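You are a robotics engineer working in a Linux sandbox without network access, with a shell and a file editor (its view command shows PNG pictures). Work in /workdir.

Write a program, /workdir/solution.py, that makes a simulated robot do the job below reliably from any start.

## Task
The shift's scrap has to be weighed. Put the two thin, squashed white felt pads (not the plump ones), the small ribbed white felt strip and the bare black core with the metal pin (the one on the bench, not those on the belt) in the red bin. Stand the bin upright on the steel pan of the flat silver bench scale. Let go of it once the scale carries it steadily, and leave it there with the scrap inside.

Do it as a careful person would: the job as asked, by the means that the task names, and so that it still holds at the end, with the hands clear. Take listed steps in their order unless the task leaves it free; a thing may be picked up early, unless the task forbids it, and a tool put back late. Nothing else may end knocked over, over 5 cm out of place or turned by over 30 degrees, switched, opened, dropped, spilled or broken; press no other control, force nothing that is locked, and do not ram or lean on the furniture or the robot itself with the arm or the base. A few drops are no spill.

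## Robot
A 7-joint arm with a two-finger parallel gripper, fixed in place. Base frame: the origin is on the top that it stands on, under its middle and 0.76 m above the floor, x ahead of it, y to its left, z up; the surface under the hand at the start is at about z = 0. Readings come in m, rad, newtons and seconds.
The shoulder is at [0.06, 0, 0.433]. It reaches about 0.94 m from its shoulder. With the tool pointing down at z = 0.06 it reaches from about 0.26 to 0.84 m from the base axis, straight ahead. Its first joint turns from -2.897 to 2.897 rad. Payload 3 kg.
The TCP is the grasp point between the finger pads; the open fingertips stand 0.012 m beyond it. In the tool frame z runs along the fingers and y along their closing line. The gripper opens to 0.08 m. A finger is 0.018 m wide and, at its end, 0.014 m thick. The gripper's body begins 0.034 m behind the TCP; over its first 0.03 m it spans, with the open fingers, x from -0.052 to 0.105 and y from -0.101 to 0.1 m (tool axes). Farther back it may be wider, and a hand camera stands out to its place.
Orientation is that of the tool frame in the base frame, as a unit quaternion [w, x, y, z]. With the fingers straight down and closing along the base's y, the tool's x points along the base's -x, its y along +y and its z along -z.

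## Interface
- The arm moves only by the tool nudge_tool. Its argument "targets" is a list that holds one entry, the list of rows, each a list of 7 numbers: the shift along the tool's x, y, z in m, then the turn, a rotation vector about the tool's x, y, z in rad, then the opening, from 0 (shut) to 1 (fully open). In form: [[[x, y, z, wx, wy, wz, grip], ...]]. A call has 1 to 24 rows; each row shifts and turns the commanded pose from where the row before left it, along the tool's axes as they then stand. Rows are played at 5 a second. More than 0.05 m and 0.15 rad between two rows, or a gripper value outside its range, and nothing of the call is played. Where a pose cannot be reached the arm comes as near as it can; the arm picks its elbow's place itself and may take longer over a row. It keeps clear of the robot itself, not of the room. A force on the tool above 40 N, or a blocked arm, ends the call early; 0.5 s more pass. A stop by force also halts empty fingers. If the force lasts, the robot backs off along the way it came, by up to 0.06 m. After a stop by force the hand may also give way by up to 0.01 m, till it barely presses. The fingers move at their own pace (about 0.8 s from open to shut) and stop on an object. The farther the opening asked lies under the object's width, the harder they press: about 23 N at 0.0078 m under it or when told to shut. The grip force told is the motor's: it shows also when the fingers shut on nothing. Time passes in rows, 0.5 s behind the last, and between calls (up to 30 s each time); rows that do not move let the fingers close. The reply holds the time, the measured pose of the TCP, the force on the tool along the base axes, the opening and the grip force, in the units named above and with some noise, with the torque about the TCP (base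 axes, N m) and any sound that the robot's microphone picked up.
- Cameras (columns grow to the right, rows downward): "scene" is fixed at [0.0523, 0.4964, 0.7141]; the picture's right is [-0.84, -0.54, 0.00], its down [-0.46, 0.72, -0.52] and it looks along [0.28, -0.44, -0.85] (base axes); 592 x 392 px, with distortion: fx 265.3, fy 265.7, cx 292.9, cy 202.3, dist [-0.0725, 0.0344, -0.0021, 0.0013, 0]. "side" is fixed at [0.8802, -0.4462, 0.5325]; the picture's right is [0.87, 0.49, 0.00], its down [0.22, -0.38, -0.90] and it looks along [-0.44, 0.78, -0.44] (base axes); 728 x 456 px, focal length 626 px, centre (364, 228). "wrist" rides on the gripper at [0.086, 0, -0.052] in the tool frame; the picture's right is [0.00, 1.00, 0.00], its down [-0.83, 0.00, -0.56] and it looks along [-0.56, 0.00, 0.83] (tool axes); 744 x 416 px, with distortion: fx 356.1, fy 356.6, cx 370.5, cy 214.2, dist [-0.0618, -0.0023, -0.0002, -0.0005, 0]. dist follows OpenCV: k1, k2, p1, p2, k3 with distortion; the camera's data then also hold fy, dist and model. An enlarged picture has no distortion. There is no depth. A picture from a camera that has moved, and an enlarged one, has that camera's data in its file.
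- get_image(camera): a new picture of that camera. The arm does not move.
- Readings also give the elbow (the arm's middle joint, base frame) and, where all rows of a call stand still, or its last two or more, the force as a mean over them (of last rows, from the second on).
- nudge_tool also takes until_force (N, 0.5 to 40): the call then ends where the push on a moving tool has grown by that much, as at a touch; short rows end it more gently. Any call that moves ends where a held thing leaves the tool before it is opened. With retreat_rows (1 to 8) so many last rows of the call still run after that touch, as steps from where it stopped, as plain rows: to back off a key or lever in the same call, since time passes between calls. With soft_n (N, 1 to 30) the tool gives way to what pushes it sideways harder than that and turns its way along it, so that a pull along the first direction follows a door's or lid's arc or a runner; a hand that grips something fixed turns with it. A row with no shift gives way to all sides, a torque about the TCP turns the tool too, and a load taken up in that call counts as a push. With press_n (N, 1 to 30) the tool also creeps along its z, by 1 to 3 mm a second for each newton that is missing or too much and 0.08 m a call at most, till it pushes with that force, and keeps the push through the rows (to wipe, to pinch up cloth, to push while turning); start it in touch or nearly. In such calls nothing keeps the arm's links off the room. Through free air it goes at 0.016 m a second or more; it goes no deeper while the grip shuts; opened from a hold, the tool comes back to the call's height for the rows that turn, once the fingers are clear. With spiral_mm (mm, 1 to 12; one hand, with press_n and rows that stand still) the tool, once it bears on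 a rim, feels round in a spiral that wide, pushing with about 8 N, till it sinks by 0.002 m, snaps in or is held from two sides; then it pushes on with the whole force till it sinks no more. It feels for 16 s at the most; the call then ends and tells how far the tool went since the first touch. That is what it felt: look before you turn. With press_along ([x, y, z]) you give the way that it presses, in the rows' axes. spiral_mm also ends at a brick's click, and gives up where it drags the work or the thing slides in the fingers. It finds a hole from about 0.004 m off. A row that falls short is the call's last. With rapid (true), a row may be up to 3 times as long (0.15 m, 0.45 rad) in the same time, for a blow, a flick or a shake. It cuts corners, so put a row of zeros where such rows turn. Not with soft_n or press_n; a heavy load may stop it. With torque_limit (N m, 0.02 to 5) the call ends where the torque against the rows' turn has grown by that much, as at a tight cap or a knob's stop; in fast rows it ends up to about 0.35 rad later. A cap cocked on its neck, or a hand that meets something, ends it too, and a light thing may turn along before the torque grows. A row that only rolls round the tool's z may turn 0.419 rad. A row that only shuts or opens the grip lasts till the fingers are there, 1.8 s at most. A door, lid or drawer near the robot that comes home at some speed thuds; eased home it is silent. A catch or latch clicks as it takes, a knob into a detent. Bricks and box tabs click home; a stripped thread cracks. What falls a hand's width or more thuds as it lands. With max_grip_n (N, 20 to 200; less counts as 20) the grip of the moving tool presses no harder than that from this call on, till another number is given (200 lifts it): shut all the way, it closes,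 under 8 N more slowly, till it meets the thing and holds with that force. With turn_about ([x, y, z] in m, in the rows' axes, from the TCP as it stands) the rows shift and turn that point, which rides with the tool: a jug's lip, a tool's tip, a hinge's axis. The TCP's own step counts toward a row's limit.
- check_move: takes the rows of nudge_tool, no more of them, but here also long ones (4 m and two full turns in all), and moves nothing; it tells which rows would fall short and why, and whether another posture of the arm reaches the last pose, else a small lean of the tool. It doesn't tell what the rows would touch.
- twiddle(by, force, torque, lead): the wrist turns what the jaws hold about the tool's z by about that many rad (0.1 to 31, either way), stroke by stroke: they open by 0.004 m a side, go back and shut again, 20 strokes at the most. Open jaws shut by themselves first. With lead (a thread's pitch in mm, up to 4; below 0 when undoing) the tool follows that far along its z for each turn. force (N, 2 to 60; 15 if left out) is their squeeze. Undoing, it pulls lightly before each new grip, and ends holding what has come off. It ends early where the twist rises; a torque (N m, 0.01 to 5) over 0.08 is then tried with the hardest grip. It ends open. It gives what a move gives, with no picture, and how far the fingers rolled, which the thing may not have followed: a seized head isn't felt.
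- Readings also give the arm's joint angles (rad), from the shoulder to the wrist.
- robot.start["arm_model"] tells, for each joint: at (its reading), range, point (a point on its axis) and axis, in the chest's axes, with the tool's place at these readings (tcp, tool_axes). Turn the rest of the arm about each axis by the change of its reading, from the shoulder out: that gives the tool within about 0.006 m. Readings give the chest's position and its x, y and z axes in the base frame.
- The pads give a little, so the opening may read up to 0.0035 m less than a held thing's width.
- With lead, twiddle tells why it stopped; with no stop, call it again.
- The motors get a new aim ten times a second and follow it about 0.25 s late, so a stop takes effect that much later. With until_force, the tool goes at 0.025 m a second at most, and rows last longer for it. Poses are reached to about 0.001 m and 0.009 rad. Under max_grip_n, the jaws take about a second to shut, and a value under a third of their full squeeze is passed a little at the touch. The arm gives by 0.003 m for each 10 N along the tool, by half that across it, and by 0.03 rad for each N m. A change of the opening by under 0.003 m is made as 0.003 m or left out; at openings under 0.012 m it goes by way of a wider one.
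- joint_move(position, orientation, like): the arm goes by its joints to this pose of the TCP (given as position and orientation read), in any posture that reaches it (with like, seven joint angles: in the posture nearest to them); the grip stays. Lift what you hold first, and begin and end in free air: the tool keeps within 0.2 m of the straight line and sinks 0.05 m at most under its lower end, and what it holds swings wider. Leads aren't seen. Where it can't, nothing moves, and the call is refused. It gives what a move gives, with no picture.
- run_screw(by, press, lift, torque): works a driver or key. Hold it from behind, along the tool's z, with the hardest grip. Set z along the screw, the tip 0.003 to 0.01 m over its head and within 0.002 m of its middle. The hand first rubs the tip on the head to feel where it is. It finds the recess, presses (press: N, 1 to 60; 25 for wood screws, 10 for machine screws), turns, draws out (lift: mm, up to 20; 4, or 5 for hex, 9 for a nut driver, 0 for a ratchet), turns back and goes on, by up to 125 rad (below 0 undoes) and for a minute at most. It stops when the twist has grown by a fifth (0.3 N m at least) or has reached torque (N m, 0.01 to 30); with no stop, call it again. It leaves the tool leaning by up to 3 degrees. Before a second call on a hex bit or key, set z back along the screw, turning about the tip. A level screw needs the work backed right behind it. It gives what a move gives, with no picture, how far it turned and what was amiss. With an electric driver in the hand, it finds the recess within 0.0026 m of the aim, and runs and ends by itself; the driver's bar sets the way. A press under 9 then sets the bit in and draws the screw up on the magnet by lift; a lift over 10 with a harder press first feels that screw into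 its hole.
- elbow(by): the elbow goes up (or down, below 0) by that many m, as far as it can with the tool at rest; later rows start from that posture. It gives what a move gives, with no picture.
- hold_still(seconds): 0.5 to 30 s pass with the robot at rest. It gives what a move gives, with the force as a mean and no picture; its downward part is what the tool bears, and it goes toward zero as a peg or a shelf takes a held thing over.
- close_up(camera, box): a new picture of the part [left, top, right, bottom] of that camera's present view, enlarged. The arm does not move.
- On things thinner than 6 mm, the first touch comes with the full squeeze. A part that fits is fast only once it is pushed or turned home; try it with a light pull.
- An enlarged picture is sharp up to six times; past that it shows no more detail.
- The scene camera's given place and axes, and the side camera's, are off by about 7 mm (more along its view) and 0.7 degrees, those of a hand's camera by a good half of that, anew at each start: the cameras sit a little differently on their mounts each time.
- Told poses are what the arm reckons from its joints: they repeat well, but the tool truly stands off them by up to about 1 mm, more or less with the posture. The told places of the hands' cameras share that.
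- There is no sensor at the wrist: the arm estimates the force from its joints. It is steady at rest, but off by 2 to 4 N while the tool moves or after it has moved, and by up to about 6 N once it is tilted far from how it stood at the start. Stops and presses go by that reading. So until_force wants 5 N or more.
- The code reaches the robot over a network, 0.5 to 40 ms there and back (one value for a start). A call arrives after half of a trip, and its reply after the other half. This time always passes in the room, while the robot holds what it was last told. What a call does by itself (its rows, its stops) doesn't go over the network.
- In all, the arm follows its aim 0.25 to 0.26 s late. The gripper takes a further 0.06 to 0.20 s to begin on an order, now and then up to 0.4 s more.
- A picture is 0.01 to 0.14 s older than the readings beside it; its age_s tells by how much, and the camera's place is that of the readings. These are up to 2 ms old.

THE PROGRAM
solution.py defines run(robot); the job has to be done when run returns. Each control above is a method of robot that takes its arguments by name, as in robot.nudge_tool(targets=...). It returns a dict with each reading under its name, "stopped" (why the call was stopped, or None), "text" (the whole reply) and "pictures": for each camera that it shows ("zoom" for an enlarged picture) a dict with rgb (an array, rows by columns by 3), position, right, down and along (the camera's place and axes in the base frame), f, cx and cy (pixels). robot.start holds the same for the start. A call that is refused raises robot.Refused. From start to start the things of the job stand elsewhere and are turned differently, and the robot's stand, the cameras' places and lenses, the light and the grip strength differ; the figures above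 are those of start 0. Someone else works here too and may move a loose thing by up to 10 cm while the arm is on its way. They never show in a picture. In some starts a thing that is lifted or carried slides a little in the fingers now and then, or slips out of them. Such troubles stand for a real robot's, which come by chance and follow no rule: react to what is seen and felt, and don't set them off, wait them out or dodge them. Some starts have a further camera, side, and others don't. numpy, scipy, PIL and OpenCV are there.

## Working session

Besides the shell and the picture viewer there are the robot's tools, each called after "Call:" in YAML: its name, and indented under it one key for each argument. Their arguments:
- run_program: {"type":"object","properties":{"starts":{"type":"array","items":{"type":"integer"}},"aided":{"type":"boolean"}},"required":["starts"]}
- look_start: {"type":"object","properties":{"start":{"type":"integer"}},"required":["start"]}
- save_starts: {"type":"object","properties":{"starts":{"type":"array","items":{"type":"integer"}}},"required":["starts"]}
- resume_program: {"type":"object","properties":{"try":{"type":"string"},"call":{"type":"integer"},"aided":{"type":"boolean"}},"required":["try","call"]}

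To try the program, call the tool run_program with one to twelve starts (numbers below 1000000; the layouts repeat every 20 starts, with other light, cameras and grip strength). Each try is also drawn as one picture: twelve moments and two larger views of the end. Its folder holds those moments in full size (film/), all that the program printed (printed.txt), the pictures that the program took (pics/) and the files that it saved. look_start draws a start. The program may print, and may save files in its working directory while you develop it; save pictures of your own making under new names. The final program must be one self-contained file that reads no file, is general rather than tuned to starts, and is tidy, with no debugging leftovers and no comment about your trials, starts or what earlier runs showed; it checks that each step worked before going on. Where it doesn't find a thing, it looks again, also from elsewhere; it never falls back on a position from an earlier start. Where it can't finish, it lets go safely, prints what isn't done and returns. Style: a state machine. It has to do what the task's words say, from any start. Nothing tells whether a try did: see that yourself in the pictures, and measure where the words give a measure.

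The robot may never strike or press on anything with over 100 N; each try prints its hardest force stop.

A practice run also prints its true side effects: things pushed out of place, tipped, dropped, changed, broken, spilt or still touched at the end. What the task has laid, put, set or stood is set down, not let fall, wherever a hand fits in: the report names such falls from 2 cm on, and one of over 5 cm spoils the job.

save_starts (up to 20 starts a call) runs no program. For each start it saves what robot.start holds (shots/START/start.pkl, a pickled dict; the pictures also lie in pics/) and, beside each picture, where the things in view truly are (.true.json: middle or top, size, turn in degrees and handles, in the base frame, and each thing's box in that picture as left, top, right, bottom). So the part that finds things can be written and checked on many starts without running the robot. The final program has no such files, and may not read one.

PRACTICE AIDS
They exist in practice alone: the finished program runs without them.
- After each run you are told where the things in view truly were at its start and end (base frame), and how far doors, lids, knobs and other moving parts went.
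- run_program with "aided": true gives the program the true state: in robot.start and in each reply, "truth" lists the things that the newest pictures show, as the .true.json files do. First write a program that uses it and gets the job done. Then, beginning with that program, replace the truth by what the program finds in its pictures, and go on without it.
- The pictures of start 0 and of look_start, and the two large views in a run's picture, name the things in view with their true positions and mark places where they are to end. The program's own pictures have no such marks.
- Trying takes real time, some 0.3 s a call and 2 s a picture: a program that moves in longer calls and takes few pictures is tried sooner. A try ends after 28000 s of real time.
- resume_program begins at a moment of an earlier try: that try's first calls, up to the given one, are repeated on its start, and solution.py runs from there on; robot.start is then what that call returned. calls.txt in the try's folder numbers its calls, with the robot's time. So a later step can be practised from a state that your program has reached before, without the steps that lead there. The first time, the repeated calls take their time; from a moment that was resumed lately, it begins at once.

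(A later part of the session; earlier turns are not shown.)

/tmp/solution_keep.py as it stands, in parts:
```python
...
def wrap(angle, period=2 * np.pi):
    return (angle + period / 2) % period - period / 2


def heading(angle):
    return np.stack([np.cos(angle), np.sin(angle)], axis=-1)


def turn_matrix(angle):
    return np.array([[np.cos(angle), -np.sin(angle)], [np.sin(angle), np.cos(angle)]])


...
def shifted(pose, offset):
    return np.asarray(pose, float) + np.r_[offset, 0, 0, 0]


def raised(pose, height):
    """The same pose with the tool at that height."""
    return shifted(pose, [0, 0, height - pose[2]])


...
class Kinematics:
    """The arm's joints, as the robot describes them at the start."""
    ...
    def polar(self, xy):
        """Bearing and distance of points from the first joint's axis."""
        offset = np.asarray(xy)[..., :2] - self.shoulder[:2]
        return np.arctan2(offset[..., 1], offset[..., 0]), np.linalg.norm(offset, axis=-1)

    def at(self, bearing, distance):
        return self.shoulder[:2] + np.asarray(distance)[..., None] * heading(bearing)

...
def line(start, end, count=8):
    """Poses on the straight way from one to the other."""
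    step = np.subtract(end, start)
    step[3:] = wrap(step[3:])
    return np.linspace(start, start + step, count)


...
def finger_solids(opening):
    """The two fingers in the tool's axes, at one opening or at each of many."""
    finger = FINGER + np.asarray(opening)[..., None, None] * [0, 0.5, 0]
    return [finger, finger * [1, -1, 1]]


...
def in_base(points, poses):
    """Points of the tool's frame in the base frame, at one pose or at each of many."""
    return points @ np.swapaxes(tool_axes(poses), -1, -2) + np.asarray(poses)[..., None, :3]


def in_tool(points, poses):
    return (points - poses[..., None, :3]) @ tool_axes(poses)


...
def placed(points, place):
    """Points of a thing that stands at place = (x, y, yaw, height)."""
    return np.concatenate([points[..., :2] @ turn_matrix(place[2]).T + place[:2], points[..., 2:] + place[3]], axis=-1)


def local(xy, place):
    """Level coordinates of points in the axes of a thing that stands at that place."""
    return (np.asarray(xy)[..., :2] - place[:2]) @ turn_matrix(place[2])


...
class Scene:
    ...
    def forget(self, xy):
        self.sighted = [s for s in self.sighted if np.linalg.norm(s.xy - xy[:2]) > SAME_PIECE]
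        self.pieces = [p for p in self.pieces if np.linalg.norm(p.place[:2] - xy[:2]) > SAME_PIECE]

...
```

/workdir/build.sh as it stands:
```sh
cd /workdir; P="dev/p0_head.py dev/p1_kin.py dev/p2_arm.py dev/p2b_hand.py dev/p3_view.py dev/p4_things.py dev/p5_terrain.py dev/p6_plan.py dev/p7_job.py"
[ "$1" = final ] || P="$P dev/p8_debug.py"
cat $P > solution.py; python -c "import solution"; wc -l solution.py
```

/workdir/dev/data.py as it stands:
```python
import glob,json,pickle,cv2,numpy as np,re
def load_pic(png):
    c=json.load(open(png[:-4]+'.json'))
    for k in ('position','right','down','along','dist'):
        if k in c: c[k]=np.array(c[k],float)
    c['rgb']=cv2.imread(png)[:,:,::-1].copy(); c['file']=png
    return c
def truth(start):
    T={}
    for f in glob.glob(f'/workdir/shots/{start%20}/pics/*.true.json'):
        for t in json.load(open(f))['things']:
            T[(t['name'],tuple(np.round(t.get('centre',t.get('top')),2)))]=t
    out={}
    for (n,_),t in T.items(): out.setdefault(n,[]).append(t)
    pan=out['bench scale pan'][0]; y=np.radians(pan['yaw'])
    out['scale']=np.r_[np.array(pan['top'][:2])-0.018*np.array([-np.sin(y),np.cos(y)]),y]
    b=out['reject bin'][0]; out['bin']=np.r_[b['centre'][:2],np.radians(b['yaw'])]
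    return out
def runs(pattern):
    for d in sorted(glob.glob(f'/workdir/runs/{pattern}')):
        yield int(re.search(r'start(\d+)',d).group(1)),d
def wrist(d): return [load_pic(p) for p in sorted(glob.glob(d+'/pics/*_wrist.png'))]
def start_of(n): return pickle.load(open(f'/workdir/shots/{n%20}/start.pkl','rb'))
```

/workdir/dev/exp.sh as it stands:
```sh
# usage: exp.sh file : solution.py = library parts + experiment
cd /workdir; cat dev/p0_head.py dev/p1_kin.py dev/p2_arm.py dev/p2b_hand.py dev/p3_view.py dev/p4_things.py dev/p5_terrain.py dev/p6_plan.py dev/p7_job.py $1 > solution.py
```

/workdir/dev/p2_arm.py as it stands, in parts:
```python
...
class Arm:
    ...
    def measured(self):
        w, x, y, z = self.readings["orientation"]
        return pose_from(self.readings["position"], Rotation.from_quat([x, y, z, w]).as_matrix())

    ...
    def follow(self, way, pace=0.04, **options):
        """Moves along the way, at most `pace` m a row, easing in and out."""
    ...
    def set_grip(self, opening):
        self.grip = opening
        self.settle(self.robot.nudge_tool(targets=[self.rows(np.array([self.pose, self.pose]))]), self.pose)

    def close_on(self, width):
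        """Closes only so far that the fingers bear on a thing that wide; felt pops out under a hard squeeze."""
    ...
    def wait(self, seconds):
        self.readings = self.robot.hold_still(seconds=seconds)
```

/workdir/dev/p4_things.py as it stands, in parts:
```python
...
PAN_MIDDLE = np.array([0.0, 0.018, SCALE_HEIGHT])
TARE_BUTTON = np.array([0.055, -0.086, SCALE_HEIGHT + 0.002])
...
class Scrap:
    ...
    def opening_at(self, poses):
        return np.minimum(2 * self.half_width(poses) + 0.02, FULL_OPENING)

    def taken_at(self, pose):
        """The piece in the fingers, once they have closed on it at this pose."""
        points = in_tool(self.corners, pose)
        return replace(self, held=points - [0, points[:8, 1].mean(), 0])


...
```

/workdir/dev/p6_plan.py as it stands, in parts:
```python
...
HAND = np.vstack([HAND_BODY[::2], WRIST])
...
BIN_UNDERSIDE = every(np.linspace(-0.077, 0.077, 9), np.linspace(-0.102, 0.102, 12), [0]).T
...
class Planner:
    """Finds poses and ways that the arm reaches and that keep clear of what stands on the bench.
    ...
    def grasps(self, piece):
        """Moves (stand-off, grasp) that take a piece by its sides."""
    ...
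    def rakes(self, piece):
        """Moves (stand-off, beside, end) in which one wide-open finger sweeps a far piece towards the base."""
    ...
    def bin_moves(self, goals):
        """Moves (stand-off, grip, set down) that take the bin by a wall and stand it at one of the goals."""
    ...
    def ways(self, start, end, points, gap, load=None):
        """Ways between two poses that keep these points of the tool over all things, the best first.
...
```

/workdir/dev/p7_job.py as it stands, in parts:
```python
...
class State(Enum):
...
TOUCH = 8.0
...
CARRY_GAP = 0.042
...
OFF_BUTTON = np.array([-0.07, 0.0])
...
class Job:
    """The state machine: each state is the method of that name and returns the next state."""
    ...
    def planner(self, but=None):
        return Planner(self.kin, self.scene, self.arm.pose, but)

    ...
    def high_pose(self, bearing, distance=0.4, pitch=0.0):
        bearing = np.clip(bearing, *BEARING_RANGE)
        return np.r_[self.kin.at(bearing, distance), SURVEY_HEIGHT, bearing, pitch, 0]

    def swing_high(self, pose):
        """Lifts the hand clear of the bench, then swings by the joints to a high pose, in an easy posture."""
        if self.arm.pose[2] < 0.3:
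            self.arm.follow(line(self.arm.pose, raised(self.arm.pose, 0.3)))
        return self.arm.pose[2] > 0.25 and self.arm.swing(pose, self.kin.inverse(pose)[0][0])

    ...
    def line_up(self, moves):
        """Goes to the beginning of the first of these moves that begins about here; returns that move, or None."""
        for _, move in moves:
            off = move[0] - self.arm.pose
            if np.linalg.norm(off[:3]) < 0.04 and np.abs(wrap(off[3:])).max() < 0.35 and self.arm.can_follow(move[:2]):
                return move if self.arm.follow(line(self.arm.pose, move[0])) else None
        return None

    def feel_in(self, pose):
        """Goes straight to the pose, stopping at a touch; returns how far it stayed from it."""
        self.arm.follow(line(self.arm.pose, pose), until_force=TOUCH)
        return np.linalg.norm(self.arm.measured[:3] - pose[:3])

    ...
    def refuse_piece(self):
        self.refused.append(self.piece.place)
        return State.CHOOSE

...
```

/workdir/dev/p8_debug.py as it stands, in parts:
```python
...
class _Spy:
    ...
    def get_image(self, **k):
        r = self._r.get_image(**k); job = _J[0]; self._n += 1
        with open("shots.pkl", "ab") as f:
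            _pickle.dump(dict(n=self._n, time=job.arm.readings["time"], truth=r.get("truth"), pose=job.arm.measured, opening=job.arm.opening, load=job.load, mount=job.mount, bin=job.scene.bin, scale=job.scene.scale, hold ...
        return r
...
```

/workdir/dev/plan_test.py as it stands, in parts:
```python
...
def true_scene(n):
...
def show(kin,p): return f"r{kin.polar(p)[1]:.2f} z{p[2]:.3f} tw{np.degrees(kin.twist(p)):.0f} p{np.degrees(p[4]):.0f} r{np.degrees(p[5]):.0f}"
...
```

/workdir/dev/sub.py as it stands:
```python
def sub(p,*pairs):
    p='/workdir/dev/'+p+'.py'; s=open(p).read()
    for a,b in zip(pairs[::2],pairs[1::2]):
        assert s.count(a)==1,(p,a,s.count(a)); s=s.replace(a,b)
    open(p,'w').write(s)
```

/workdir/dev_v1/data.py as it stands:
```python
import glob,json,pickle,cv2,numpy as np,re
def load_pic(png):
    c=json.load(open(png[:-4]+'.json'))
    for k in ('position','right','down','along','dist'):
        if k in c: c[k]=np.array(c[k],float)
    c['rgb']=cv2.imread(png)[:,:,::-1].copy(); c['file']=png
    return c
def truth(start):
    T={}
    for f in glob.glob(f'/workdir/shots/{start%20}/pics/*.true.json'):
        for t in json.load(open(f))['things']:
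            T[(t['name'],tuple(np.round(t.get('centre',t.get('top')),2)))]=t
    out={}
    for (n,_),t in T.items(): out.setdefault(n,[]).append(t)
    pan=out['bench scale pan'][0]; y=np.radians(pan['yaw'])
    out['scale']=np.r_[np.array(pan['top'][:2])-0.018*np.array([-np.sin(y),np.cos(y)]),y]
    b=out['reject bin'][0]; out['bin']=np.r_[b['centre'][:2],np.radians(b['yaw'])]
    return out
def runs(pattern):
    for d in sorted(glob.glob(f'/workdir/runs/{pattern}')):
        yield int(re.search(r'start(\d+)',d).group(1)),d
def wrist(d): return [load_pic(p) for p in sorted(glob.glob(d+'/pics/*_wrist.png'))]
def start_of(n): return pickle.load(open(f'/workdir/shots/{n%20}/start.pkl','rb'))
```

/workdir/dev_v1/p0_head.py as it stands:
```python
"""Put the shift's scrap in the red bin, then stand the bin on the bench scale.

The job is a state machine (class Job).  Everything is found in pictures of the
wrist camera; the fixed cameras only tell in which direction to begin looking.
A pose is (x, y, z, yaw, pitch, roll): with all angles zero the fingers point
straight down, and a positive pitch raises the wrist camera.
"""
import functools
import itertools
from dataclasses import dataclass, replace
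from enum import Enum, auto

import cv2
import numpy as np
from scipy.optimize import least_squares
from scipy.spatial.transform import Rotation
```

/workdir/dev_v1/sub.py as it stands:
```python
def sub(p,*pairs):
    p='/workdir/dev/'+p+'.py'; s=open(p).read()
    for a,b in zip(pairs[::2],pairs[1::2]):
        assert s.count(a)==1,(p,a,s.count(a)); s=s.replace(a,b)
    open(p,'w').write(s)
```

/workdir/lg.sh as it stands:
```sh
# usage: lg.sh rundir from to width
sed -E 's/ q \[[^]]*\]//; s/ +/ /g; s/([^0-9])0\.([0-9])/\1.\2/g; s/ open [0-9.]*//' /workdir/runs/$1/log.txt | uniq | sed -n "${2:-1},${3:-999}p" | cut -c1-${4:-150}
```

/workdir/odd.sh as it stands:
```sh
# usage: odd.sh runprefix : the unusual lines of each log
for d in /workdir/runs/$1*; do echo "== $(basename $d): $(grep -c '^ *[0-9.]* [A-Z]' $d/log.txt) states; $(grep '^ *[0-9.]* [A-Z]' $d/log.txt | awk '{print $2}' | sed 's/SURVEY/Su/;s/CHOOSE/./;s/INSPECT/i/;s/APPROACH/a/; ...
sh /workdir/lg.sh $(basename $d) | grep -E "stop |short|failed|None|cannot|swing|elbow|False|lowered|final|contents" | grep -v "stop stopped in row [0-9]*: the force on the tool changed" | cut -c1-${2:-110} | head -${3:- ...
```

```bash
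cd /workdir && cat > dev/carry_test.py <<'E'
import sys; sys.path.insert(0,'dev')
from plan_test import *
for n in (18,19):
    kin=Kinematics(start_of(n)); sc=true_scene(n); now=np.r_[kin.at(0.,0.4),0.4,0,0,0]
    p=max(sc.pieces,key=lambda p:kin.polar(p.place)[1])
    for d in (0,0.005,0.01,0.015,0.02,0.025,-0.005,-0.01):
        q=replace(p,place=p.place-np.r_[d*heading(kin.polar(p.place)[0]),0,0])
        P=Planner(kin,sc,now,but=p.place); t=time.time(); g=P.grasps(q); r=P.rakes(q)
        f=lambda m:f"{m[0][0]:.2f} "+show(kin,m[0][1][1])+f" off{(turn_matrix(-m[0][1][1][3])@(m[0][1][1][:2]-q.place[:2])*1000).round()} skew{np.degrees(wrap(m[0][1][1][3]-q.place[2],np.pi/2)):.0f}" if m else None
        if n==19: print(n,d,'grasp',f(g),'rake',f(r),round(time.time()-t,1))
for n in range(20):
    kin=Kinematics(start_of(n)); sc=true_scene(n); sc.pieces=[]; now=np.r_[kin.at(0.,0.4),0.4,0,0,0]
    pan=placed(PAN_MIDDLE,sc.scale)
    goals=[np.r_[pan[:2],sc.scale[2]+np.pi/2,pan[2],0],np.r_[pan[:2],sc.scale[2]-np.pi/2,pan[2],0]]
    P=Planner(kin,sc,now,but=sc.bin); b=P.bin_moves(goals)
    if not b: print(n,'none'); continue
    _,grip,goal=b[0][1]
    inward=pan[:2]-goal[:2]; hover=shifted(goal,np.r_[0.6*inward+turn_matrix(sc.scale[2])@OFF_BUTTON,CARRY_GAP])
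    load=in_tool(placed(BIN_UNDERSIDE,sc.bin),grip); pts=np.vstack([HAND,*finger_solids(0.004),load])
    way=next(P.ways(grip,hover,pts,CARRY_GAP-0.002,load),None)
    if way is None: print(n,'noway'); continue
    dense=np.vstack([np.linspace(a,b,5) for a,b in itertools.pairwise(way)])
    bt=placed(TARE_BUTTON,sc.scale); near=np.linalg.norm(in_base(load,dense)[...,:2]-bt[:2],axis=-1).min(axis=1)
    print(n,'bin local',local(sc.bin,sc.scale),'wall',local(goal,sc.scale)[1].round(3),'turn',np.degrees(way[-1,3]-way[0,3]).round(),'near',near.min().round(3),(near<0.016).mean().round(2),'len',np.linalg.norm(np.diff(way[:,:2],axis=0),axis=1).sum().round(2),'zmax',way[:,2].max().round(3))
E
python dev/carry_test.py
```

```text
19 0 grasp None rake 1.37 r0.84 z0.018 tw-152 p38 r0 off[11. 22.] skew0 1.4
19 0.005 grasp None rake 0.83 r0.84 z0.018 tw-152 p38 r0 off[ 6. 22.] skew0 1.4
19 0.01 grasp 1.84 r0.84 z0.018 tw-152 p38 r0 off[ 5. 17.] skew0 rake 0.23 r0.84 z0.018 tw-153 p38 r0 off[ 0. 22.] skew0 1.0
19 0.015 grasp 1.59 r0.84 z0.018 tw-152 p38 r0 off[ 5. 10.] skew0 rake 0.13 r0.84 z0.018 tw-153 p38 r0 off[ 0. 22.] skew0 0.9
19 0.02 grasp 1.29 r0.84 z0.018 tw-151 p38 r0 off[5. 0.] skew0 rake 0.04 r0.83 z0.018 tw-153 p30 r0 off[ 0. 22.] skew0 0.7
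19 0.025 grasp 1.13 r0.83 z0.018 tw-151 p30 r0 off[5. 0.] skew0 rake -0.01 r0.83 z0.018 tw-153 p30 r0 off[ 0. 22.] skew0 0.6
19 -0.005 grasp None rake 2.05 r0.84 z0.018 tw-152 p38 r0 off[18. 22.] skew0 1.4
19 -0.01 grasp None rake None 1.4
0 bin local [ 0.135 -0.26 ] wall 0.091 turn -72.0 near 0.023 0.0 len 0.45 zmax 0.119
1 bin local [ 0.132 -0.351] wall 0.091 turn 299.0 near 0.023 0.0 len 0.51 zmax 0.119
2 bin local [ 0.04  -0.381] wall 0.091 turn -9.0 near 0.023 0.0 len 0.49 zmax 0.119
3 bin local [ 0.025 -0.281] wall -0.054 turn 46.0 near 0.049 0.0 len 0.39 zmax 0.119
4 bin local [ 0.049 -0.267] wall -0.055 turn -309.0 near 0.01 0.01 len 0.38 zmax 0.119
5 bin local [ 0.14  -0.256] wall 0.091 turn -75.0 near 0.023 0.0 len 0.45 zmax 0.119
6 bin local [ 0.245 -0.36 ] wall -0.054 turn -328.0 near 0.01 0.01 len 0.66 zmax 0.128
7 bin local [ 0.254 -0.249] wall -0.054 turn 417.0 near 0.01 0.01 len 0.44 zmax 0.119
8 bin local [-0.003 -0.369] wall 0.091 turn -69.0 near 0.023 0.0 len 0.51 zmax 0.119
9 bin local [ 0.025 -0.384] wall 0.091 turn 5.0 near 0.023 0.0 len 0.49 zmax 0.119
10 bin local [ 0.009 -0.384] wall 0.091 turn -94.0 near 0.023 0.0 len 0.54 zmax 0.119
11 bin local [ 0.001 -0.324] wall 0.091 turn -18.0 near 0.023 0.0 len 0.38 zmax 0.119
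12 bin local [ 0.038 -0.244] wall 0.091 turn 271.0 near 0.023 0.0 len 0.36 zmax 0.119
13 bin local [ 0.083 -0.289] wall -0.054 turn 52.0 near 0.059 0.0 len 0.47 zmax 0.119
14 bin local [-0.011 -0.34 ] wall 0.091 turn -4.0 near 0.023 0.0 len 0.39 zmax 0.119
15 bin local [ 0.153 -0.314] wall 0.091 turn -100.0 near 0.023 0.0 len 0.59 zmax 0.119
16 bin local [ 0.014 -0.378] wall 0.091 turn 16.0 near 0.023 0.0 len 0.49 zmax 0.119
17 bin local [ 0.039 -0.264] wall 0.091 turn 29.0 near 0.023 0.0 len 0.43 zmax 0.119
18 bin local [ 0.223 -0.258] wall 0.09 turn 271.0 near 0.023 0.0 len 0.57 zmax 0.119
19 bin local [ 0.241 -0.28 ] wall -0.055 turn 48.0 near 0.043 0.0 len 0.59 zmax 0.199
```

```bash
cd /workdir && python - <<'E'
import sys; sys.path.insert(0,'dev')
from sub import sub
sub('p6_plan','''    def releases(self''','''    def approaches(self, piece):
        """The grasps for a piece; or the rakes, where a grasp would be awkward at the end of the arm's reach."""
        grasps = self.grasps(piece)
        return grasps if grasps and grasps[0][0] < 1.2 else self.rakes(piece) or grasps

    def releases(self''')
sub('p7_job','''        moves = planner.grasps(self.piece) or planner.rakes(self.piece)
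''','''        moves = planner.approaches(self.piece)
''',
'''self.planner(but=self.piece.place).grasps(self.piece)[:1]]''','''self.planner(but=self.piece.place).approaches(self.piece)[:1]]''',
'''        return self.refuse_piece() if self.piece.misfit > 1.7 or self.piece.plump else State.PICK
''','''        if self.piece.misfit > 1.7 or self.piece.plump:
            return self.refuse_piece()
        self.move = self.line_up(self.planner(but=self.piece.place).approaches(self.piece))
        if self.move is None:
            return State.APPROACH
        return State.PICK if len(self.move) == 2 else State.RAKE
''',
'''        move = self.line_up(self.planner(but=self.piece.place).rakes(self.piece))
        if move is None:
            return State.APPROACH
        if self.feel_in(move[1]) < 0.004:
            self.arm.follow(line(self.arm.pose, move[2]), pace=0.004, until_force=TOUCH)
            self.arm.follow(line(self.arm.pose, self.arm.pose + 0.15 * (move[1] - move[2])))
''','''        _, beside, end = self.move
        if self.feel_in(beside) < 0.004:
            self.arm.follow(line(self.arm.pose, end), pace=0.004, until_force=TOUCH)
            self.arm.follow(line(self.arm.pose, self.arm.pose + 0.15 * (beside - end)))
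''',
'''        moves = self.planner(but=self.piece.place).grasps(self.piece)
        move = self.line_up(moves)
        if move is None:
            return State.APPROACH if moves else State.RAKE
        self.arm.set_grip(float(self.piece.opening_at(move[1])))
        across = abs(np.cos(move[1, 3] - self.piece.place[2])) < 0.7
        if self.feel_in(move[1]) < 0.004:
            if self.arm.close_on(self.piece.size[0 if across else 1]):
                self.piece = self.piece.taken_at(move[1])
                self.scene.forget(self.piece.place)
                return State.STOW
            self.arm.set_grip(float(self.piece.opening_at(move[1])))
        self.arm.follow(line(self.arm.pose, move[0]))
''','''        stand_off, grasp = self.move
        opening = float(self.piece.opening_at(grasp))
        across = abs(np.cos(grasp[3] - self.piece.place[2])) < 0.7
        self.arm.set_grip(opening)
        if self.feel_in(grasp) < 0.004:
            if self.arm.close_on(self.piece.size[0 if across else 1]):
                self.piece = self.piece.taken_at(grasp)
                self.scene.forget(self.piece.place)
                return State.STOW
            self.arm.set_grip(opening)
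        self.arm.follow(line(self.arm.pose, stand_off))
''',
'self.piece = self.lost_at = None','self.piece = self.move = self.lost_at = None')
E
sh build.sh
```

```text
1760 solution.py
```

Call:
run_program:
  starts: [59,41,78,48]

```text
start 59: the program ran to its end; ended at 288 s after 188 calls; force stops 0; side effects: none; picture: runs/017_start59/film.png
truly, at the start (base frame, m): crushed pad middle [0.337, -0.816, 0.006], turned -100.0 degrees; reject bin middle [0.204, -0.233, 0.043], turned -3.0 degrees; crushed pad middle [0.359, -0.689, 0.006], turned -92.0 degrees; ribbed felt strip middle [0.601, -0.559, 0.005], turned 135.0 degrees; core with a torn wire middle [0.481, -0.552, 0.009], turned 135.0 degrees; bench scale pan top [0.164, -0.614, 0.018], turned 135.0 degrees
truly, at the end (base frame, m): crushed pad middle [0.224, -0.619, 0.027], turned 39.0 degrees; reject bin middle [0.165, -0.61, 0.061], turned -135.0 degrees; crushed pad middle [0.201, -0.647, 0.027], turned 24.0 degrees; ribbed felt strip middle [0.164, -0.557, 0.025], turned 17.0 degrees; core with a torn wire middle [0.157, -0.564, 0.039], turned 131.0 degrees; bench scale pan top [0.164, -0.614, 0.018], turned 135.0 degrees; bench scale middle [0.177, -0.601, 0.009], turned 135.0 degrees; bench scale tare button middle [0.199, -0.501, 0.019], slid to -0.0 (shut 0.0, open 0.002); wick sleeve middle [0.006, -0.463, 0.009], turned 115.0 degrees; wick sleeve middle [-0.014, -0.487, 0.009], turned -147.0 degrees; wick sleeve middle [-0.024, -0.498, 0.009], turned -149.0 degrees; wick sleeve middle [-0.018, -0.49, 0.009], turned -145.0 degrees; wick sleeve middle [0.002, -0.454, 0.014], turned 153.0 degrees; wick sleeve middle [0.023, -0.445, 0.008], turned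 -162.0 degrees; wick sleeve middle [0.027, -0.433, 0.013], turned -172.0 degrees; wick sleeve middle [0.018, -0.446, 0.009], turned -162.0 degrees
truly, parts that move: bench scale tare button slides from 0 (shut) to 2 (open) mm: -0 at the start, -0 to -0 on the way, -0 at the end; tester power switch turns from 0 (shut) to 90 (open) degrees: 90 at the start, 90 to 90 on the way, 90 at the end; test key slides from 0 (shut) to 5 (open) mm: -0 at the start, -0 to -0 on the way, -0 at the end; call lamp switch turns from 0 (shut) to 90 (open) degrees: 0 at the start, 0 to 0 on the way, 0 at the end; emergency stop slides from 0 (shut) to 9 (open) mm: -0 at the start, -0 to -0 on the way, -0 at the end

start 41: the program ran to its end; ended at 271 s after 184 calls; force stops 0; side effects: none; picture: runs/017_start41/film.png
truly, at the start (base frame, m): crushed pad middle [0.766, -0.289, 0.006], turned -55.0 degrees; reject bin middle [0.368, 0.101, 0.043], turned 151.0 degrees; crushed pad middle [0.691, -0.184, 0.006], turned -47.0 degrees; ribbed felt strip middle [0.77, 0.08, 0.005], turned 180.0 degrees; core with a torn wire middle [0.68, -0.001, 0.009], turned 180.0 degrees; bench scale pan top [0.5, -0.268, 0.018], turned 180.0 degrees; wick sleeve middle [0.303, -0.421, 0.005], turned -176.0 degrees; wick sleeve middle [0.302, -0.376, 0.005], turned -178.0 degrees; wick sleeve middle [0.293, -0.386, 0.005], turned -32.0 degrees; wick sleeve middle [0.29, -0.398, 0.005], turned -105.0 degrees; wick sleeve middle [0.298, -0.444, 0.005], turned -121.0 degrees; wick sleeve middle [0.288, -0.383, 0.005], turned -29.0 degrees; wick sleeve middle [0.3, -0.348, 0.005], turned -176.0 degrees; wick sleeve middle [0.293, -0.347, 0.005], turned -176.0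 degrees; wick sleeve middle [0.265, -0.338, 0.014], turned -110.0 degrees; wick sleeve middle [0.298, -0.327, 0.005], turned -177.0 degrees
truly, at the end (base frame, m): crushed pad middle [0.533, -0.227, 0.027], turned 120.0 degrees; reject bin middle [0.501, -0.266, 0.061], turned 90.0 degrees; crushed pad middle [0.7, -0.179, 0.016], turned 116.0 degrees; ribbed felt strip middle [0.447, -0.268, 0.026], turned -112.0 degrees; core with a torn wire middle [0.452, -0.286, 0.031], turned 176.0 degrees; bench scale pan top [0.5, -0.268, 0.018], turned 180.0 degrees; bench scale middle [0.5, -0.25, 0.009], turned 180.0 degrees; bench scale tare button middle [0.445, -0.164, 0.019], slid to -0.0 (shut 0.0, open 0.002); wick sleeve middle [0.282, -0.274, 0.009], turned 160.0 degrees; wick sleeve middle [0.285, -0.304, 0.009], turned -102.0 degrees; wick sleeve middle [0.285, -0.319, 0.009], turned -104.0 degrees; wick sleeve middle [0.284, -0.309, 0.009], turned -100.0 degrees; wick sleeve middle [0.273, -0.27, 0.014], turned -163.0 degrees; wick sleeve middle [0.281, -0.248, 0.008], turned -117.0 degrees; wick sleeve middle [0.275, -0.237, 0.013], turned -127.0 degrees; wick sleeve middle [0.278, -0.253, 0.009], turned -117.0 degrees
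truly, parts that move: bench scale tare button slides from 0 (shut) to 2 (open) mm: -0 at the start, -0 to -0 on the way, -0 at the end; test key slides from 0 (shut) to 5 (open) mm: -0 at the start, -0 to -0 on the way, -0 at the end; tester power switch turns from 0 (shut) to 90 (open) degrees: 90 at the start, 90 to 90 on the way, 90 at the end; emergency stop slides from 0 (shut) to 9 (open) mm: -0 at the start, -0 to -0 on the way, -0 at the end; call lamp switch turns from 0 (shut) to 90 (open) degrees: 0 at the start, 0 to 0 on the way, 0 at the end; bench lamp switch turns from 0 (shut) to 90 (open) degrees: 90 at the start, 90 to 90 on the way, 90 at the end
Not done: 1 felt piece(s) not known to be in the bin.

start 78: the program ran to its end; ended at 308 s after 201 calls; force stops 0; side effects: none; picture: runs/017_start78/film.png
truly, at the start (base frame, m): crushed pad middle [0.337, -0.816, 0.006], turned -100.0 degrees; reject bin middle [0.202, -0.261, 0.043], turned 134.0 degrees; crushed pad middle [0.359, -0.689, 0.006], turned -92.0 degrees; ribbed felt strip middle [0.601, -0.559, 0.005], turned 135.0 degrees; core with a torn wire middle [0.481, -0.552, 0.009], turned 135.0 degrees; bench scale pan top [0.164, -0.614, 0.018], turned 135.0 degrees; wick sleeve middle [-0.056, -0.501, 0.013], turned -149.0 degrees; wick sleeve middle [-0.052, -0.497, 0.014], turned -155.0 degrees; wick sleeve middle [-0.045, -0.495, 0.013], turned -160.0 degrees; wick sleeve middle [-0.067, -0.508, 0.01], turned -147.0 degrees; wick sleeve middle [-0.063, -0.505, 0.01], turned -148.0 degrees; wick sleeve middle [-0.076, -0.514, 0.009], turned -174.0 degrees; wick sleeve middle [-0.041, -0.487, 0.012], turned 162.0 degrees; wick sleeve middle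 [-0.071, -0.514, 0.008], turned -168.0 degrees; wick sleeve middle [-0.047, -0.502, 0.009], turned -179.0 degrees; wick sleeve middle [-0.067, -0.514, 0.007], turned -165.0 degrees
truly, at the end (base frame, m): crushed pad middle [0.14, -0.572, 0.027], turned -162.0 degrees; reject bin middle [0.167, -0.612, 0.061], turned 45.0 degrees; crushed pad middle [0.202, -0.647, 0.027], turned -157.0 degrees; ribbed felt strip middle [0.217, -0.61, 0.026], turned 72.0 degrees; core with a torn wire middle [0.132, -0.566, 0.042], turned 149.0 degrees; bench scale pan top [0.164, -0.614, 0.018], turned 135.0 degrees; bench scale middle [0.177, -0.601, 0.009], turned 135.0 degrees; bench scale tare button middle [0.199, -0.501, 0.019], slid to -0.0 (shut 0.0, open 0.002); wick sleeve middle [0.006, -0.463, 0.009], turned 115.0 degrees; wick sleeve middle [-0.014, -0.487, 0.009], turned -147.0 degrees; wick sleeve middle [-0.024, -0.498, 0.009], turned -149.0 degrees; wick sleeve middle [-0.018, -0.49, 0.009], turned -145.0 degrees; wick sleeve middle [0.002, -0.454, 0.014], turned 153.0 degrees; wick sleeve middle [0.023, -0.445, 0.008], turned -162.0 degrees; wick sleeve middle [0.027, -0.433, 0.013], turned -172.0 degrees; wick sleeve middle [0.018, -0.446, 0.009], turned -162.0 degrees
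truly, parts that move: bench scale tare button slides from 0 (shut) to 2 (open) mm: -0 at the start, -0 to -0 on the way, -0 at the end; tester power switch turns from 0 (shut) to 90 (open) degrees: 90 at the start, 90 to 90 on the way, 90 at the end; test key slides from 0 (shut) to 5 (open) mm: -0 at the start, -0 to -0 on the way, -0 at the end; call lamp switch turns from 0 (shut) to 90 (open) degrees: 0 at the start, 0 to 0 on the way, 0 at the end; emergency stop slides from 0 (shut) to 9 (open) mm: -0 at the start, -0 to -0 on the way, -0 at the end

start 48: the program ran to its end; ended at 398 s after 276 calls; force stops 1, the hardest at 40 N; side effects: none; picture: runs/017_start48/film.png
truly, at the start (base frame, m): crushed pad middle [0.816, 0.338, 0.006], turned -10.0 degrees; reject bin middle [0.342, 0.44, 0.043], turned -156.0 degrees; crushed pad middle [0.689, 0.359, 0.006], turned -2.0 degrees; ribbed felt strip middle [0.558, 0.601, 0.005], turned -135.0 degrees; core with a torn wire middle [0.552, 0.481, 0.009], turned -135.0 degrees; bench scale pan top [0.614, 0.164, 0.018], turned -135.0 degrees; bench scale tare button middle [0.501, 0.199, 0.019], slid to -0.0 (shut 0.0, open 0.002)
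truly, at the end (base frame, m): crushed pad middle [0.57, 0.143, 0.027], turned -71.0 degrees; reject bin middle [0.61, 0.168, 0.061], turned 135.0 degrees; crushed pad middle [0.647, 0.206, 0.027], turned -65.0 degrees; ribbed felt strip middle [0.396, 0.544, 0.005], turned -66.0 degrees; core with a torn wire middle [0.591, 0.12, 0.031], turned -137.0 degrees; bench scale pan top [0.614, 0.164, 0.018], turned -135.0 degrees; bench scale middle [0.601, 0.177, 0.009], turned -135.0 degrees; bench scale tare button middle [0.501, 0.199, 0.019], slid to -0.0 (shut 0.0, open 0.002); wick sleeve middle [0.463, 0.006, 0.009], turned -155.0 degrees; wick sleeve middle [0.487, -0.014, 0.009], turned -57.0 degrees; wick sleeve middle [0.445, 0.023, 0.008], turned -72.0 degrees; wick sleeve middle [0.433, 0.027, 0.013], turned -82.0 degrees; wick sleeve middle [0.454, 0.002, 0.014], turned -117.0 degrees; wick sleeve middle [0.49, -0.018, 0.009], turned -55.0 degrees; wick sleeve middle [0.498, -0.024, 0.009], turned -59.0 degrees; wick sleeve middle [0.446, 0.018, 0.009], turned -72.0 degrees
truly, parts that move: bench scale tare button slides from 0 (shut) to 2 (open) mm: -0 at the start, -0 to -0 on the way, -0 at the end; test key slides from 0 (shut) to 5 (open) mm: -0 at the start, -0 to -0 on the way, -0 at the end; tester power switch turns from 0 (shut) to 90 (open) degrees: 90 at the start, 90 to 90 on the way, 90 at the end; emergency stop slides from 0 (shut) to 9 (open) mm: -0 at the start, -0 to -0 on the way, -0 at the end; call lamp switch turns from 0 (shut) to 90 (open) degrees: 0 at the start, 0 to 0 on the way, 0 at the end; bench lamp switch turns from 0 (shut) to 90 (open) degrees: 90 at the start, 90 to 90 on the way, 90 at the end
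Not done: 1 felt piece(s) not known to be in the bin.
```

```bash
cd /workdir && sh odd.sh 017 110 6; sh lg.sh 017_start41 1 999 130 | grep -v -E "CHOOSE|STOW|INSPECT|confirm" | sed -n '4,75p'
```

```text
== 017_start41: 43 states; Su IPS . i a p SE . i a IPS . i a . i a IPS . Su . Su . Su . fs g k h d v 
 2.0 swing True
 75.4 closed False .0186 .0000
 107.0 stop stopped in row 1: the held thing left the tool; the commanded pose is [ .001 -0. -0. ]
 181.8 swing True
 195.9 swing True
 204.9 find_bin None
== 017_start48: 65 states; Su . i a p SE IPS IPS IPS SE . i a p SE . i a p SE . i . i . i IPS . Su . Su . Su . i a . i a . i a . fs g k h d v 
 2.3 swing True
 41.9 closed False .0169 .1000
 65.0 stop stopped in row 1: the held thing left the tool; the commanded pose is [-0. 0. 0.]
 105.0 stop stopped in row 1: the held thing left the tool; the commanded pose is [.001 0. .001]
 136.7 stop stopped in row 1: the held thing left the tool; the commanded pose is [-0. -0. -0.]
 141.2 stop stopped in row 8: the held thing left the tool; the commanded pose is [ .112 .03 -.021]
== 017_start59: 41 states; Su . i a RAKE i a RAKE i a p s SE IPS IPS IPS IPS . c fs g k h d v 
 3.8 swing True
 52.8 sight None
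 94.9 stop stopped in row 1: the held thing left the tool; the commanded pose is [ .002 0. -.001]
 98.1 stop stopped in row 3: the held thing left the tool; the commanded pose is [ .081 -.602 -.104]
 98.1 travel failed 8 ((.7752 [[ .198 -.191 .155 .033 .175 -.384] [ .198 -.191 .037 .033 .175 -.384]]))
 119.2 stop stopped in row 1: the held thing left the tool; the commanded pose is [-0. 0. 0.]
== 017_start78: 43 states; Su IPS . i a RAKE i a RAKE i SE . i a p SE IPS IPS IPS . c fs g k h d v 
 3.2 swing True
 85.8 sight None
 115.3 sight None
 139.3 closed False .0179 .0000
 200.8 stop stopped in row 1: the held thing left the tool; the commanded pose is [.001 .001 0. ]
 252.0 elbow .1933
 16.9 find_scale [ .503 -.247 3.149 0. ]
 16.9 cand (f[.77 .08] f[ .69 -.18] c[ .68 -.02] f[ .77 -.29]) {'felt': 3, 'core': 1}
 25.5 sight felt [ .769 .077 -.006] size [22.2 28. 9.6] mis .34 n3
 25.5 APPROACH at [ .734 .019 .122 1.047 -.262 0. ]
 29.1 sight felt [.77 .079 .001] size [23. 29.4 8.8] mis .34 n3
 30.4 line_up (.0002 [[.77 .079 .015 .001 0. 0. ]]) 8
 30.4 PICK at [.77 .079 .095 .001 0. 0. ]
 38.0 closed True .0190 13.7000
 45.3 line_up (.5678 [[ .345 .062 .035 8.566 .175 -.349]]) 8
 54.7 cand (f[ .69 -.18] c[ .68 -.02] f[ .77 -.29]) {'felt': 2, 'core': 1}
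 59.1 sight felt [ .692 -.184 .747] size [30.6 24.9 11.3] mis .46 n3
 59.1 APPROACH at [ .726 -.245 .122 2.094 -.262 0. ]
 63.3 sight felt [ .691 -.185 -.807] size [31. 28.4 11.2] mis .19 n3
 64.8 line_up (.1509 [[ .691 -.185 .015 .764 0. 0. ]]) 8
 64.8 PICK at [ .691 -.185 .095 .764 0. 0. ]
 75.4 closed False .0186 .0000
 79.2 SEARCH at [ .691 -.185 .095 .764 0. 0. ]
 81.9 cand (f[ .69 -.18] f[ .77 -.29] c[ .68 -0. ]) {'felt': 2, 'core': 1}
 81.9 cand (f[ .69 -.18] f[ .77 -.29] c[ .68 -0. ]) {'felt': 2, 'core': 1}
 86.4 sight felt [ .702 -.179 -1.091] size [11.8 28.6 29.7] mis .10 n1
 86.4 APPROACH at [ .637 -.23 .122 .698 -.262 0. ]
 90.2 sight felt [ .7 -.177 1.996] size [18.6 29.4 23.6] mis 1.14 n1
 90.2 cand (f[ .77 -.29] f[ .69 -.18] c[ .68 -0. ]) {'felt': 2, 'core': 1}
 95.0 sight felt [ .766 -.29 2.182] size [27.3 28.7 11.4] mis .22 n3
 95.0 APPROACH at [ .713 -.335 .122 .698 -.262 0. ]
 99.2 sight felt [ .766 -.289 2.188] size [28.1 30. 10.2] mis .26 n3
 100.7 line_up (.0225 [[ .766 -.289 .015 2.188 0. 0. ]]) 8
 100.7 PICK at [ .766 -.289 .095 2.188 0. 0. ]
 107.0 stop stopped in row 1: the held thing left the tool; the commanded pose is [ .001 -0. -0. ]
 108.5 closed True .0238 3.0000
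 115.5 line_up (.7190 [[ .353 .142 .035 6.302 .175 -.349]]) 8
 124.8 cand (c[ .68 -0. ] f[ .69 -.18] f[ .7 -.18]) {'felt': 1, 'core': 1}
 129.5 sight felt [ .702 -.179 2.003] size [11.4 30.4 28.7] mis .14 n1
 129.5 APPROACH at [ .626 -.208 .122 .349 -.262 0. ]
 133.5 sight felt [ .702 -.183 2.04 ] size [19. 29.3 23.2] mis 1.22 n1
 133.5 cand (f[ .69 -.18] c[ .68 -.01]) {'felt': 1, 'core': 1}
 139.1 sight felt [ .703 -.179 1.999] size [11.5 30.2 28.8] mis .14 n1
 139.1 APPROACH at [ .627 -.207 .122 .349 -.262 0. ]
 143.1 sight felt [ .702 -.183 2.034] size [19.1 29.4 23. ] mis 1.24 n1
 143.1 cand (c[ .68 -.01]) {'felt': 1, 'core': 1}
 148.6 sight core [ .686 -.016 .147] size [28. 42. 19.] mis .91 n3
 148.6 APPROACH at [ .631 -.057 .122 .698 -.262 0. ]
 152.1 sight core [ .68 -.017 -.024] size [28. 42. 19.] mis .46 n3
 153.9 line_up (.1586 [[ .68 -.017 .015 1.546 0. 0. ]]) 8
 153.9 PICK at [ .68 -.017 .095 1.546 0. 0. ]
 162.1 closed True .0251 21.5000
 167.4 line_up (.8847 [[ .379 .046 .036 2.629 .175 -.384]]) 8
 176.4 cand () {'felt': 1, 'core': 0}
 176.4 SURVEY at [ .379 .046 .155 2.629 .175 -.384]
 181.8 swing True
 191.8 find_bin [.368 .101 2.636 0. ]
 191.8 find_scale [ .501 -.249 3.146 0. ]
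 191.8 cand () {'felt': 1, 'core': 0}
 191.8 SURVEY at [-.004 .354 .44 1.75 .175 0. ]
 195.9 swing True
 204.9 find_bin None
 204.9 find_scale [ .499 -.251 3.145 0. ]
 204.9 cand () {'felt': 1, 'core': 0}
 204.9 SURVEY at [ .432 -.334 .44 -.731 .262 0. ]
 212.1 swing True
 225.4 find_bin None
 225.4 find_scale None
 225.4 cand () {'felt': 1, 'core': 0}
 225.4 FIND_SCALE at [-.004 .354 .44 1.75 .175 0. ]
 234.0 find_scale [ .499 -.251 3.142 0. ]
 234.0 GRIP_BIN at [ .517 -.257 .329 -.349 .524 0. ]
 239.3 line_up (.0518 [[ .43 .063 .059 7.347 0. 0. ] [ .499 -.341 .077 6.283 0. 0. ]]) 8
 245.8 CARRY_BIN at [.43 .063 .059 1.063 0. 0. ]
 249.8 CHECK_SCALE at [ .569 -.298 .119 0. 0. 0. ]
 252.1 SET_BIN_DOWN at [ .499 -.34 .119 0. 0. 0. ]
 255.3 stop stopped in row 14: the force on the tool changed by as much as was ask [ .001 -.001 .012]
 255.3 lowered True -.0003 (-.2000 -2.6000 -2.4000)
```

```bash
cd /workdir && sh lg.sh 017_start48 1 999 130 | grep -v -E "CHOOSE|INSPECT|confirm|APPROACH|PICK" | sed -n '4,100p'
```

```text
 16.6 find_scale [.608 .175 3.92 0. ]
 16.6 cand (f[.56 .6 ] f[.69 .36] c[.57 .47] f[.82 .34]) {'felt': 3, 'core': 1}
 26.8 sight felt [.558 .601 .8 ] size [22.7 28.6 10.2] mis .31 n3
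 30.4 sight felt [.558 .601 .796] size [23.2 29.5 9.9] mis .32 n3
 31.9 line_up (.2128 [[ .558 .601 .016 .796 -.175 0. ]]) 8
 41.9 closed False .0169 .1000
 45.8 SEARCH at [ .548 .591 .095 .796 -.175 0. ]
 49.9 cand (f[.69 .36] f[.82 .34] c[.56 .47] f[.59 .53]) {'felt': 3, 'core': 1}
 49.9 cand (f[.69 .36] f[.82 .34] c[.56 .47] f[.59 .53]) {'felt': 3, 'core': 1}
 54.0 sight felt [.688 .36 3.122] size [29.5 27.2 13.5] mis .26 n3
 57.2 sight felt [ .688 .359 -.043] size [30.4 28.5 12.8] mis .15 n3
 58.6 line_up (.0012 [[ .688 .359 .015 -.043 0. 0. ]]) 8
 65.0 stop stopped in row 1: the held thing left the tool; the commanded pose is [-0. 0. 0.]
 69.0 closed True .0187 12.6000
 69.0 STOW at [ .688 .359 .015 -.038 .002 0. ]
 74.9 line_up (.5183 [[ .326 .482 .035 6.351 .175 -.349]]) 8
 84.3 cand (f[.82 .34] c[.56 .47] f[.59 .53]) {'felt': 2, 'core': 1}
 88.8 sight felt [ .816 .338 -.173] size [27.4 30. 13.1] mis .18 n3
 97.5 sight felt [.817 .337 2.968] size [28.6 30.3 12. ] mis .09 n3
 99.0 line_up (.8112 [[.817 .337 .018 2.968 .524 0. ]]) 8
 105.0 stop stopped in row 1: the held thing left the tool; the commanded pose is [.001 0. .001]
 106.5 closed True .0222 6.7000
 106.5 STOW at [ .818 .337 .018 2.968 .522 -.001]
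 112.1 line_up (.4349 [[ .359 .401 .037 3.206 .175 -.314]]) 8
 121.2 cand (c[.56 .47] f[.59 .53]) {'felt': 1, 'core': 1}
 126.0 sight felt [.588 .528 .863] size [22.4 28.6 9.9] mis .29 n2
 129.2 sight felt [.587 .528 .859] size [22.8 29.3 9.6] mis .28 n3
 130.6 line_up (.0002 [[.587 .528 .015 .859 0. 0. ]]) 8
 136.7 stop stopped in row 1: the held thing left the tool; the commanded pose is [-0. -0. -0.]
 138.2 closed True .0229 4.1000
 138.2 STOW at [ .587 .528 .015 .858 -0. .004]
 141.2 stop stopped in row 8: the held thing left the tool; the commanded pose is [ .112 .03 -.021]
 141.2 travel failed 8 ((.9249 [[ .3 .453 .155 .937 .175 -.349] [ .3 .453 .035 .937 .175 -.349]]))
 143.2 SEARCH at [ .412 .483 .15 .88 .107 -.212]
 145.5 cand (c[.56 .47] f[.45 .49]) {'felt': 1, 'core': 1}
 145.5 cand (c[.56 .47] f[.45 .49]) {'felt': 1, 'core': 1}
 151.2 sight None
 154.9 sight felt [.453 .491 1.07 ] size [22.6 29.7 12.1] mis .38 n2
 163.4 sight felt [.451 .49 1.063] size [21.8 29.7 12.8] mis .42 n3
 164.8 line_up (1.2574 [[.451 .49 .018 .644 .524 0. ]]) 8
 174.8 closed False .0180 .1000
 178.6 SEARCH at [.483 .514 .087 .644 .524 0. ]
 181.1 cand (c[.56 .47] f[.49 .51]) {'felt': 1, 'core': 1}
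 181.1 cand (c[.56 .47] f[.49 .51]) {'felt': 1, 'core': 1}
 186.8 sight felt [ .487 .513 -.397] size [22.3 28.6 11.1] mis .31 n2
 190.2 sight felt [ .488 .514 -.402] size [22.5 29. 11.1] mis .30 n3
 191.5 line_up (.6286 [[.488 .514 .015 3.158 0. 0. ]]) 8
 201.8 closed False .0169 .1000
 205.4 SEARCH at [.488 .514 .095 3.158 0. 0. ]
 208.1 cand (c[.56 .47] f[.4 .54]) {'felt': 1, 'core': 1}
 208.1 cand (c[.56 .47] f[.4 .54]) {'felt': 1, 'core': 1}
 212.9 sight felt [.397 .543 1.987] size [23.3 30. 10.8] mis .35 n1 part
 216.0 sight felt [.397 .544 1.981] size [23.5 30. 11.3] mis .41 n1 part
 221.0 sight felt [.397 .542 1.984] size [22.3 30. 11.6] mis .29 n1 part
 221.0 cand (c[.56 .47] f[.4 .54]) {'felt': 1, 'core': 1}
 224.8 sight felt [.397 .542 1.996] size [22.7 30. 10.9] mis .28 n1 part
 228.6 sight felt [.397 .544 1.994] size [23.5 30. 11.8] mis .44 n1 part
 231.0 sight felt [ .493 .602 -.783] size [45.7 97. 83.4] mis 13.32 n1 part
 231.0 cand (c[.56 .47] f[.4 .54]) {'felt': 1, 'core': 1}
 233.2 sight felt [ .503 .604 -.784] size [27.8 77.6 95.9] mis 11.99 n1 part
 236.5 sight felt [.397 .544 1.996] size [23.3 30. 11.5] mis .40 n1 part
 242.1 sight felt [.397 .542 1.99 ] size [22.3 30. 11.5] mis .28 n1 part
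 242.1 cand (c[.56 .47]) {'felt': 1, 'core': 1}
 246.1 sight core [.569 .474 .982] size [28. 42. 19.] mis .79 n3
 250.8 sight core [.561 .469 .784] size [28. 42. 19.] mis .53 n3
 252.9 line_up (.1600 [[.561 .469 .015 2.355 0. 0. ]]) 8
 261.0 closed True .0251 18.5000
 261.0 STOW at [.561 .469 .015 2.355 0. 0. ]
 266.9 line_up (.8650 [[ .392 .415 .036 3.555 .175 -.384]]) 8
 275.8 cand () {'felt': 1, 'core': 0}
 275.8 SURVEY at [ .392 .415 .155 3.555 .175 -.384]
 281.1 swing True
 289.3 find_bin [.342 .44 .415 0. ]
 289.3 find_scale [.601 .178 3.927 0. ]
 289.3 cand () {'felt': 1, 'core': 0}
 289.3 SURVEY at [-.004 .354 .44 1.75 .175 0. ]
 293.9 swing True
 302.4 find_bin [.342 .44 .415 0. ]
 302.4 find_scale [.601 .177 3.93 0. ]
 302.4 cand () {'felt': 1, 'core': 0}
 302.4 SURVEY at [ .56 -.023 .44 -.046 .262 0. ]
 309.6 swing True
 323.2 find_bin [.342 .44 .419 0. ]
 323.2 find_scale None
 323.2 cand (f[ .06 -.37]) {'felt': 1, 'core': 0}
 335.5 sight felt [ .056 -.367 .433] size [30.7 29.1 17.7] mis .83 n3
 335.5 elbow .2635
 340.6 sight felt [ .057 -.368 .436] size [30.5 29.4 18. ] mis .88 n3
 340.6 cand (f[ .06 -.37]) {'felt': 1, 'core': 0}
 345.3 sight felt [ .057 -.366 .437] size [30.3 29.4 18.1] mis .89 n3
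 345.3 elbow .1783
 350.6 sight felt [ .057 -.368 .436] size [30.5 29.6 17.9] mis .87 n3
 350.6 cand (f[ .06 -.37]) {'felt': 1, 'core': 0}
 355.9 sight felt [ .056 -.367 .435] size [30.3 29.4 18.5] mis .94 n3
 360.2 sight felt [ .057 -.368 .434] size [30.4 29.5 18.3] mis .93 n3
 360.2 cand () {'felt': 1, 'core': 0}
 360.2 FIND_SCALE at [ .056 -.367 .095 .016 0. 0. ]
```

```bash
cd /workdir && python - <<'E'
import json,glob
for t in json.load(open(glob.glob('shots/1/pics/*scene.true.json')[0]))['things']:
    if t['name'] in ('crushed pad','ribbed felt strip','core with a torn wire'): print(t)
E
cat > /tmp/e1.py <<'E'

def run(robot):
    job=Job(robot); arm=job.arm; kin=job.kin
    def find(name,near):
        T=robot.get_image(camera='scene').get('truth')
        T=T['things'] if isinstance(T,dict) else T
        c=[t for t in T if t['name']==name]
        if not c: return None
        t=min(c,key=lambda t:np.linalg.norm(np.array(t['centre'][:2])-near)); return np.array(t['centre']),np.radians(t['yaw'])
    job.swing_high(job.high_pose(0.0))
    for name,near,size in (('ribbed felt strip',[0.77,0.08],(0.022,0.029)),('crushed pad',[0.69,-0.18],(0.028,0.030))):
        home=np.array([0.66,0.09] if name[0]=='r' else [0.69,-0.12]); near=np.array(near)
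        for rep in range(2):
          for clear in (0.0005,0.0018,0.003):
            for side in (0,1):
              for under in (0.03,0.004):
                arm.follow(line(arm.pose,np.r_[0.6,near[1],0.25,0,0,0]))
                f=find(name,near)
                if f is None: print('lost'); break
                c,yaw=f; near=c[:2]
                if c[2]>0.009:
                    print('  on edge')
                y=wrap(yaw+side*np.pi/2,np.pi); w=size[1-side]
                p=np.r_[c[:2],0.012+clear,y,0,0]
                arm.grip=w+0.02
                arm.follow(line(arm.pose,raised(p,0.05))); arm.follow(line(arm.pose,p),pace=0.01)
                fz=arm.readings['ft_force'][2]; z=arm.measured[2]
                arm.set_grip(max(w-under,0)); st=bool(arm.readings['stopped']); o0=(round(arm.opening*1000,1),arm.squeeze); arm.wait(1.0); o1=(round(arm.opening*1000,1),arm.squeeze)
                arm.follow(line(arm.pose,raised(p,0.04))); arm.wait(1.0); o2=(round(arm.opening*1000,1),arm.squeeze)
                g=find(name,near); held=g is not None and g[0][2]>0.02
                print(name[:3],clear*1000,side,under*1000,'fz',fz,'stop' if st else '',o0,o1,o2,'HELD dz %.1f'%((g[0][2]-c[2]-0.04+p[2])*1000) if held else 'LOST %s'%(None if g is None else (g[0]-c).round(3)),flush=True)
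                if held:
                    q=np.r_[home,p[2]+0.002,0 if side==0 else np.pi/2,0,0]
                    arm.follow(line(arm.pose,raised(q,0.04))); arm.follow(line(arm.pose,q),pace=0.01); near=home
                arm.set_grip(0.06); arm.follow(line(arm.pose,raised(arm.pose,0.08)))
E
sh dev/exp.sh /tmp/e1.py
```

```text
{'name': 'crushed pad', 'centre': [0.766, -0.289, 0.006], 'size': [0.028, 0.012, 0.03], 'yaw': -55.0, 'tilt': 90, 'foot_top_z': [0.0, 0.012], 'box': [362, 180, 370, 189]}
{'name': 'crushed pad', 'centre': [0.691, -0.184, 0.006], 'size': [0.031, 0.012, 0.029], 'yaw': -47.0, 'tilt': 90, 'foot_top_z': [0.0, 0.012], 'box': [324, 177, 333, 184]}
{'name': 'ribbed felt strip', 'centre': [0.77, 0.08, 0.005], 'size': [0.021, 0.009, 0.03], 'yaw': 180.0, 'tilt': 90, 'foot_top_z': [0.0, 0.009], 'box': [289, 144, 297, 149]}
{'name': 'core with a torn wire', 'centre': [0.68, -0.001, 0.009], 'size': [0.032, 0.018, 0.081], 'yaw': 180.0, 'tilt': 86, 'foot_top_z': [-0.003, 0.021], 'box': [284, 156, 300, 168]}
```

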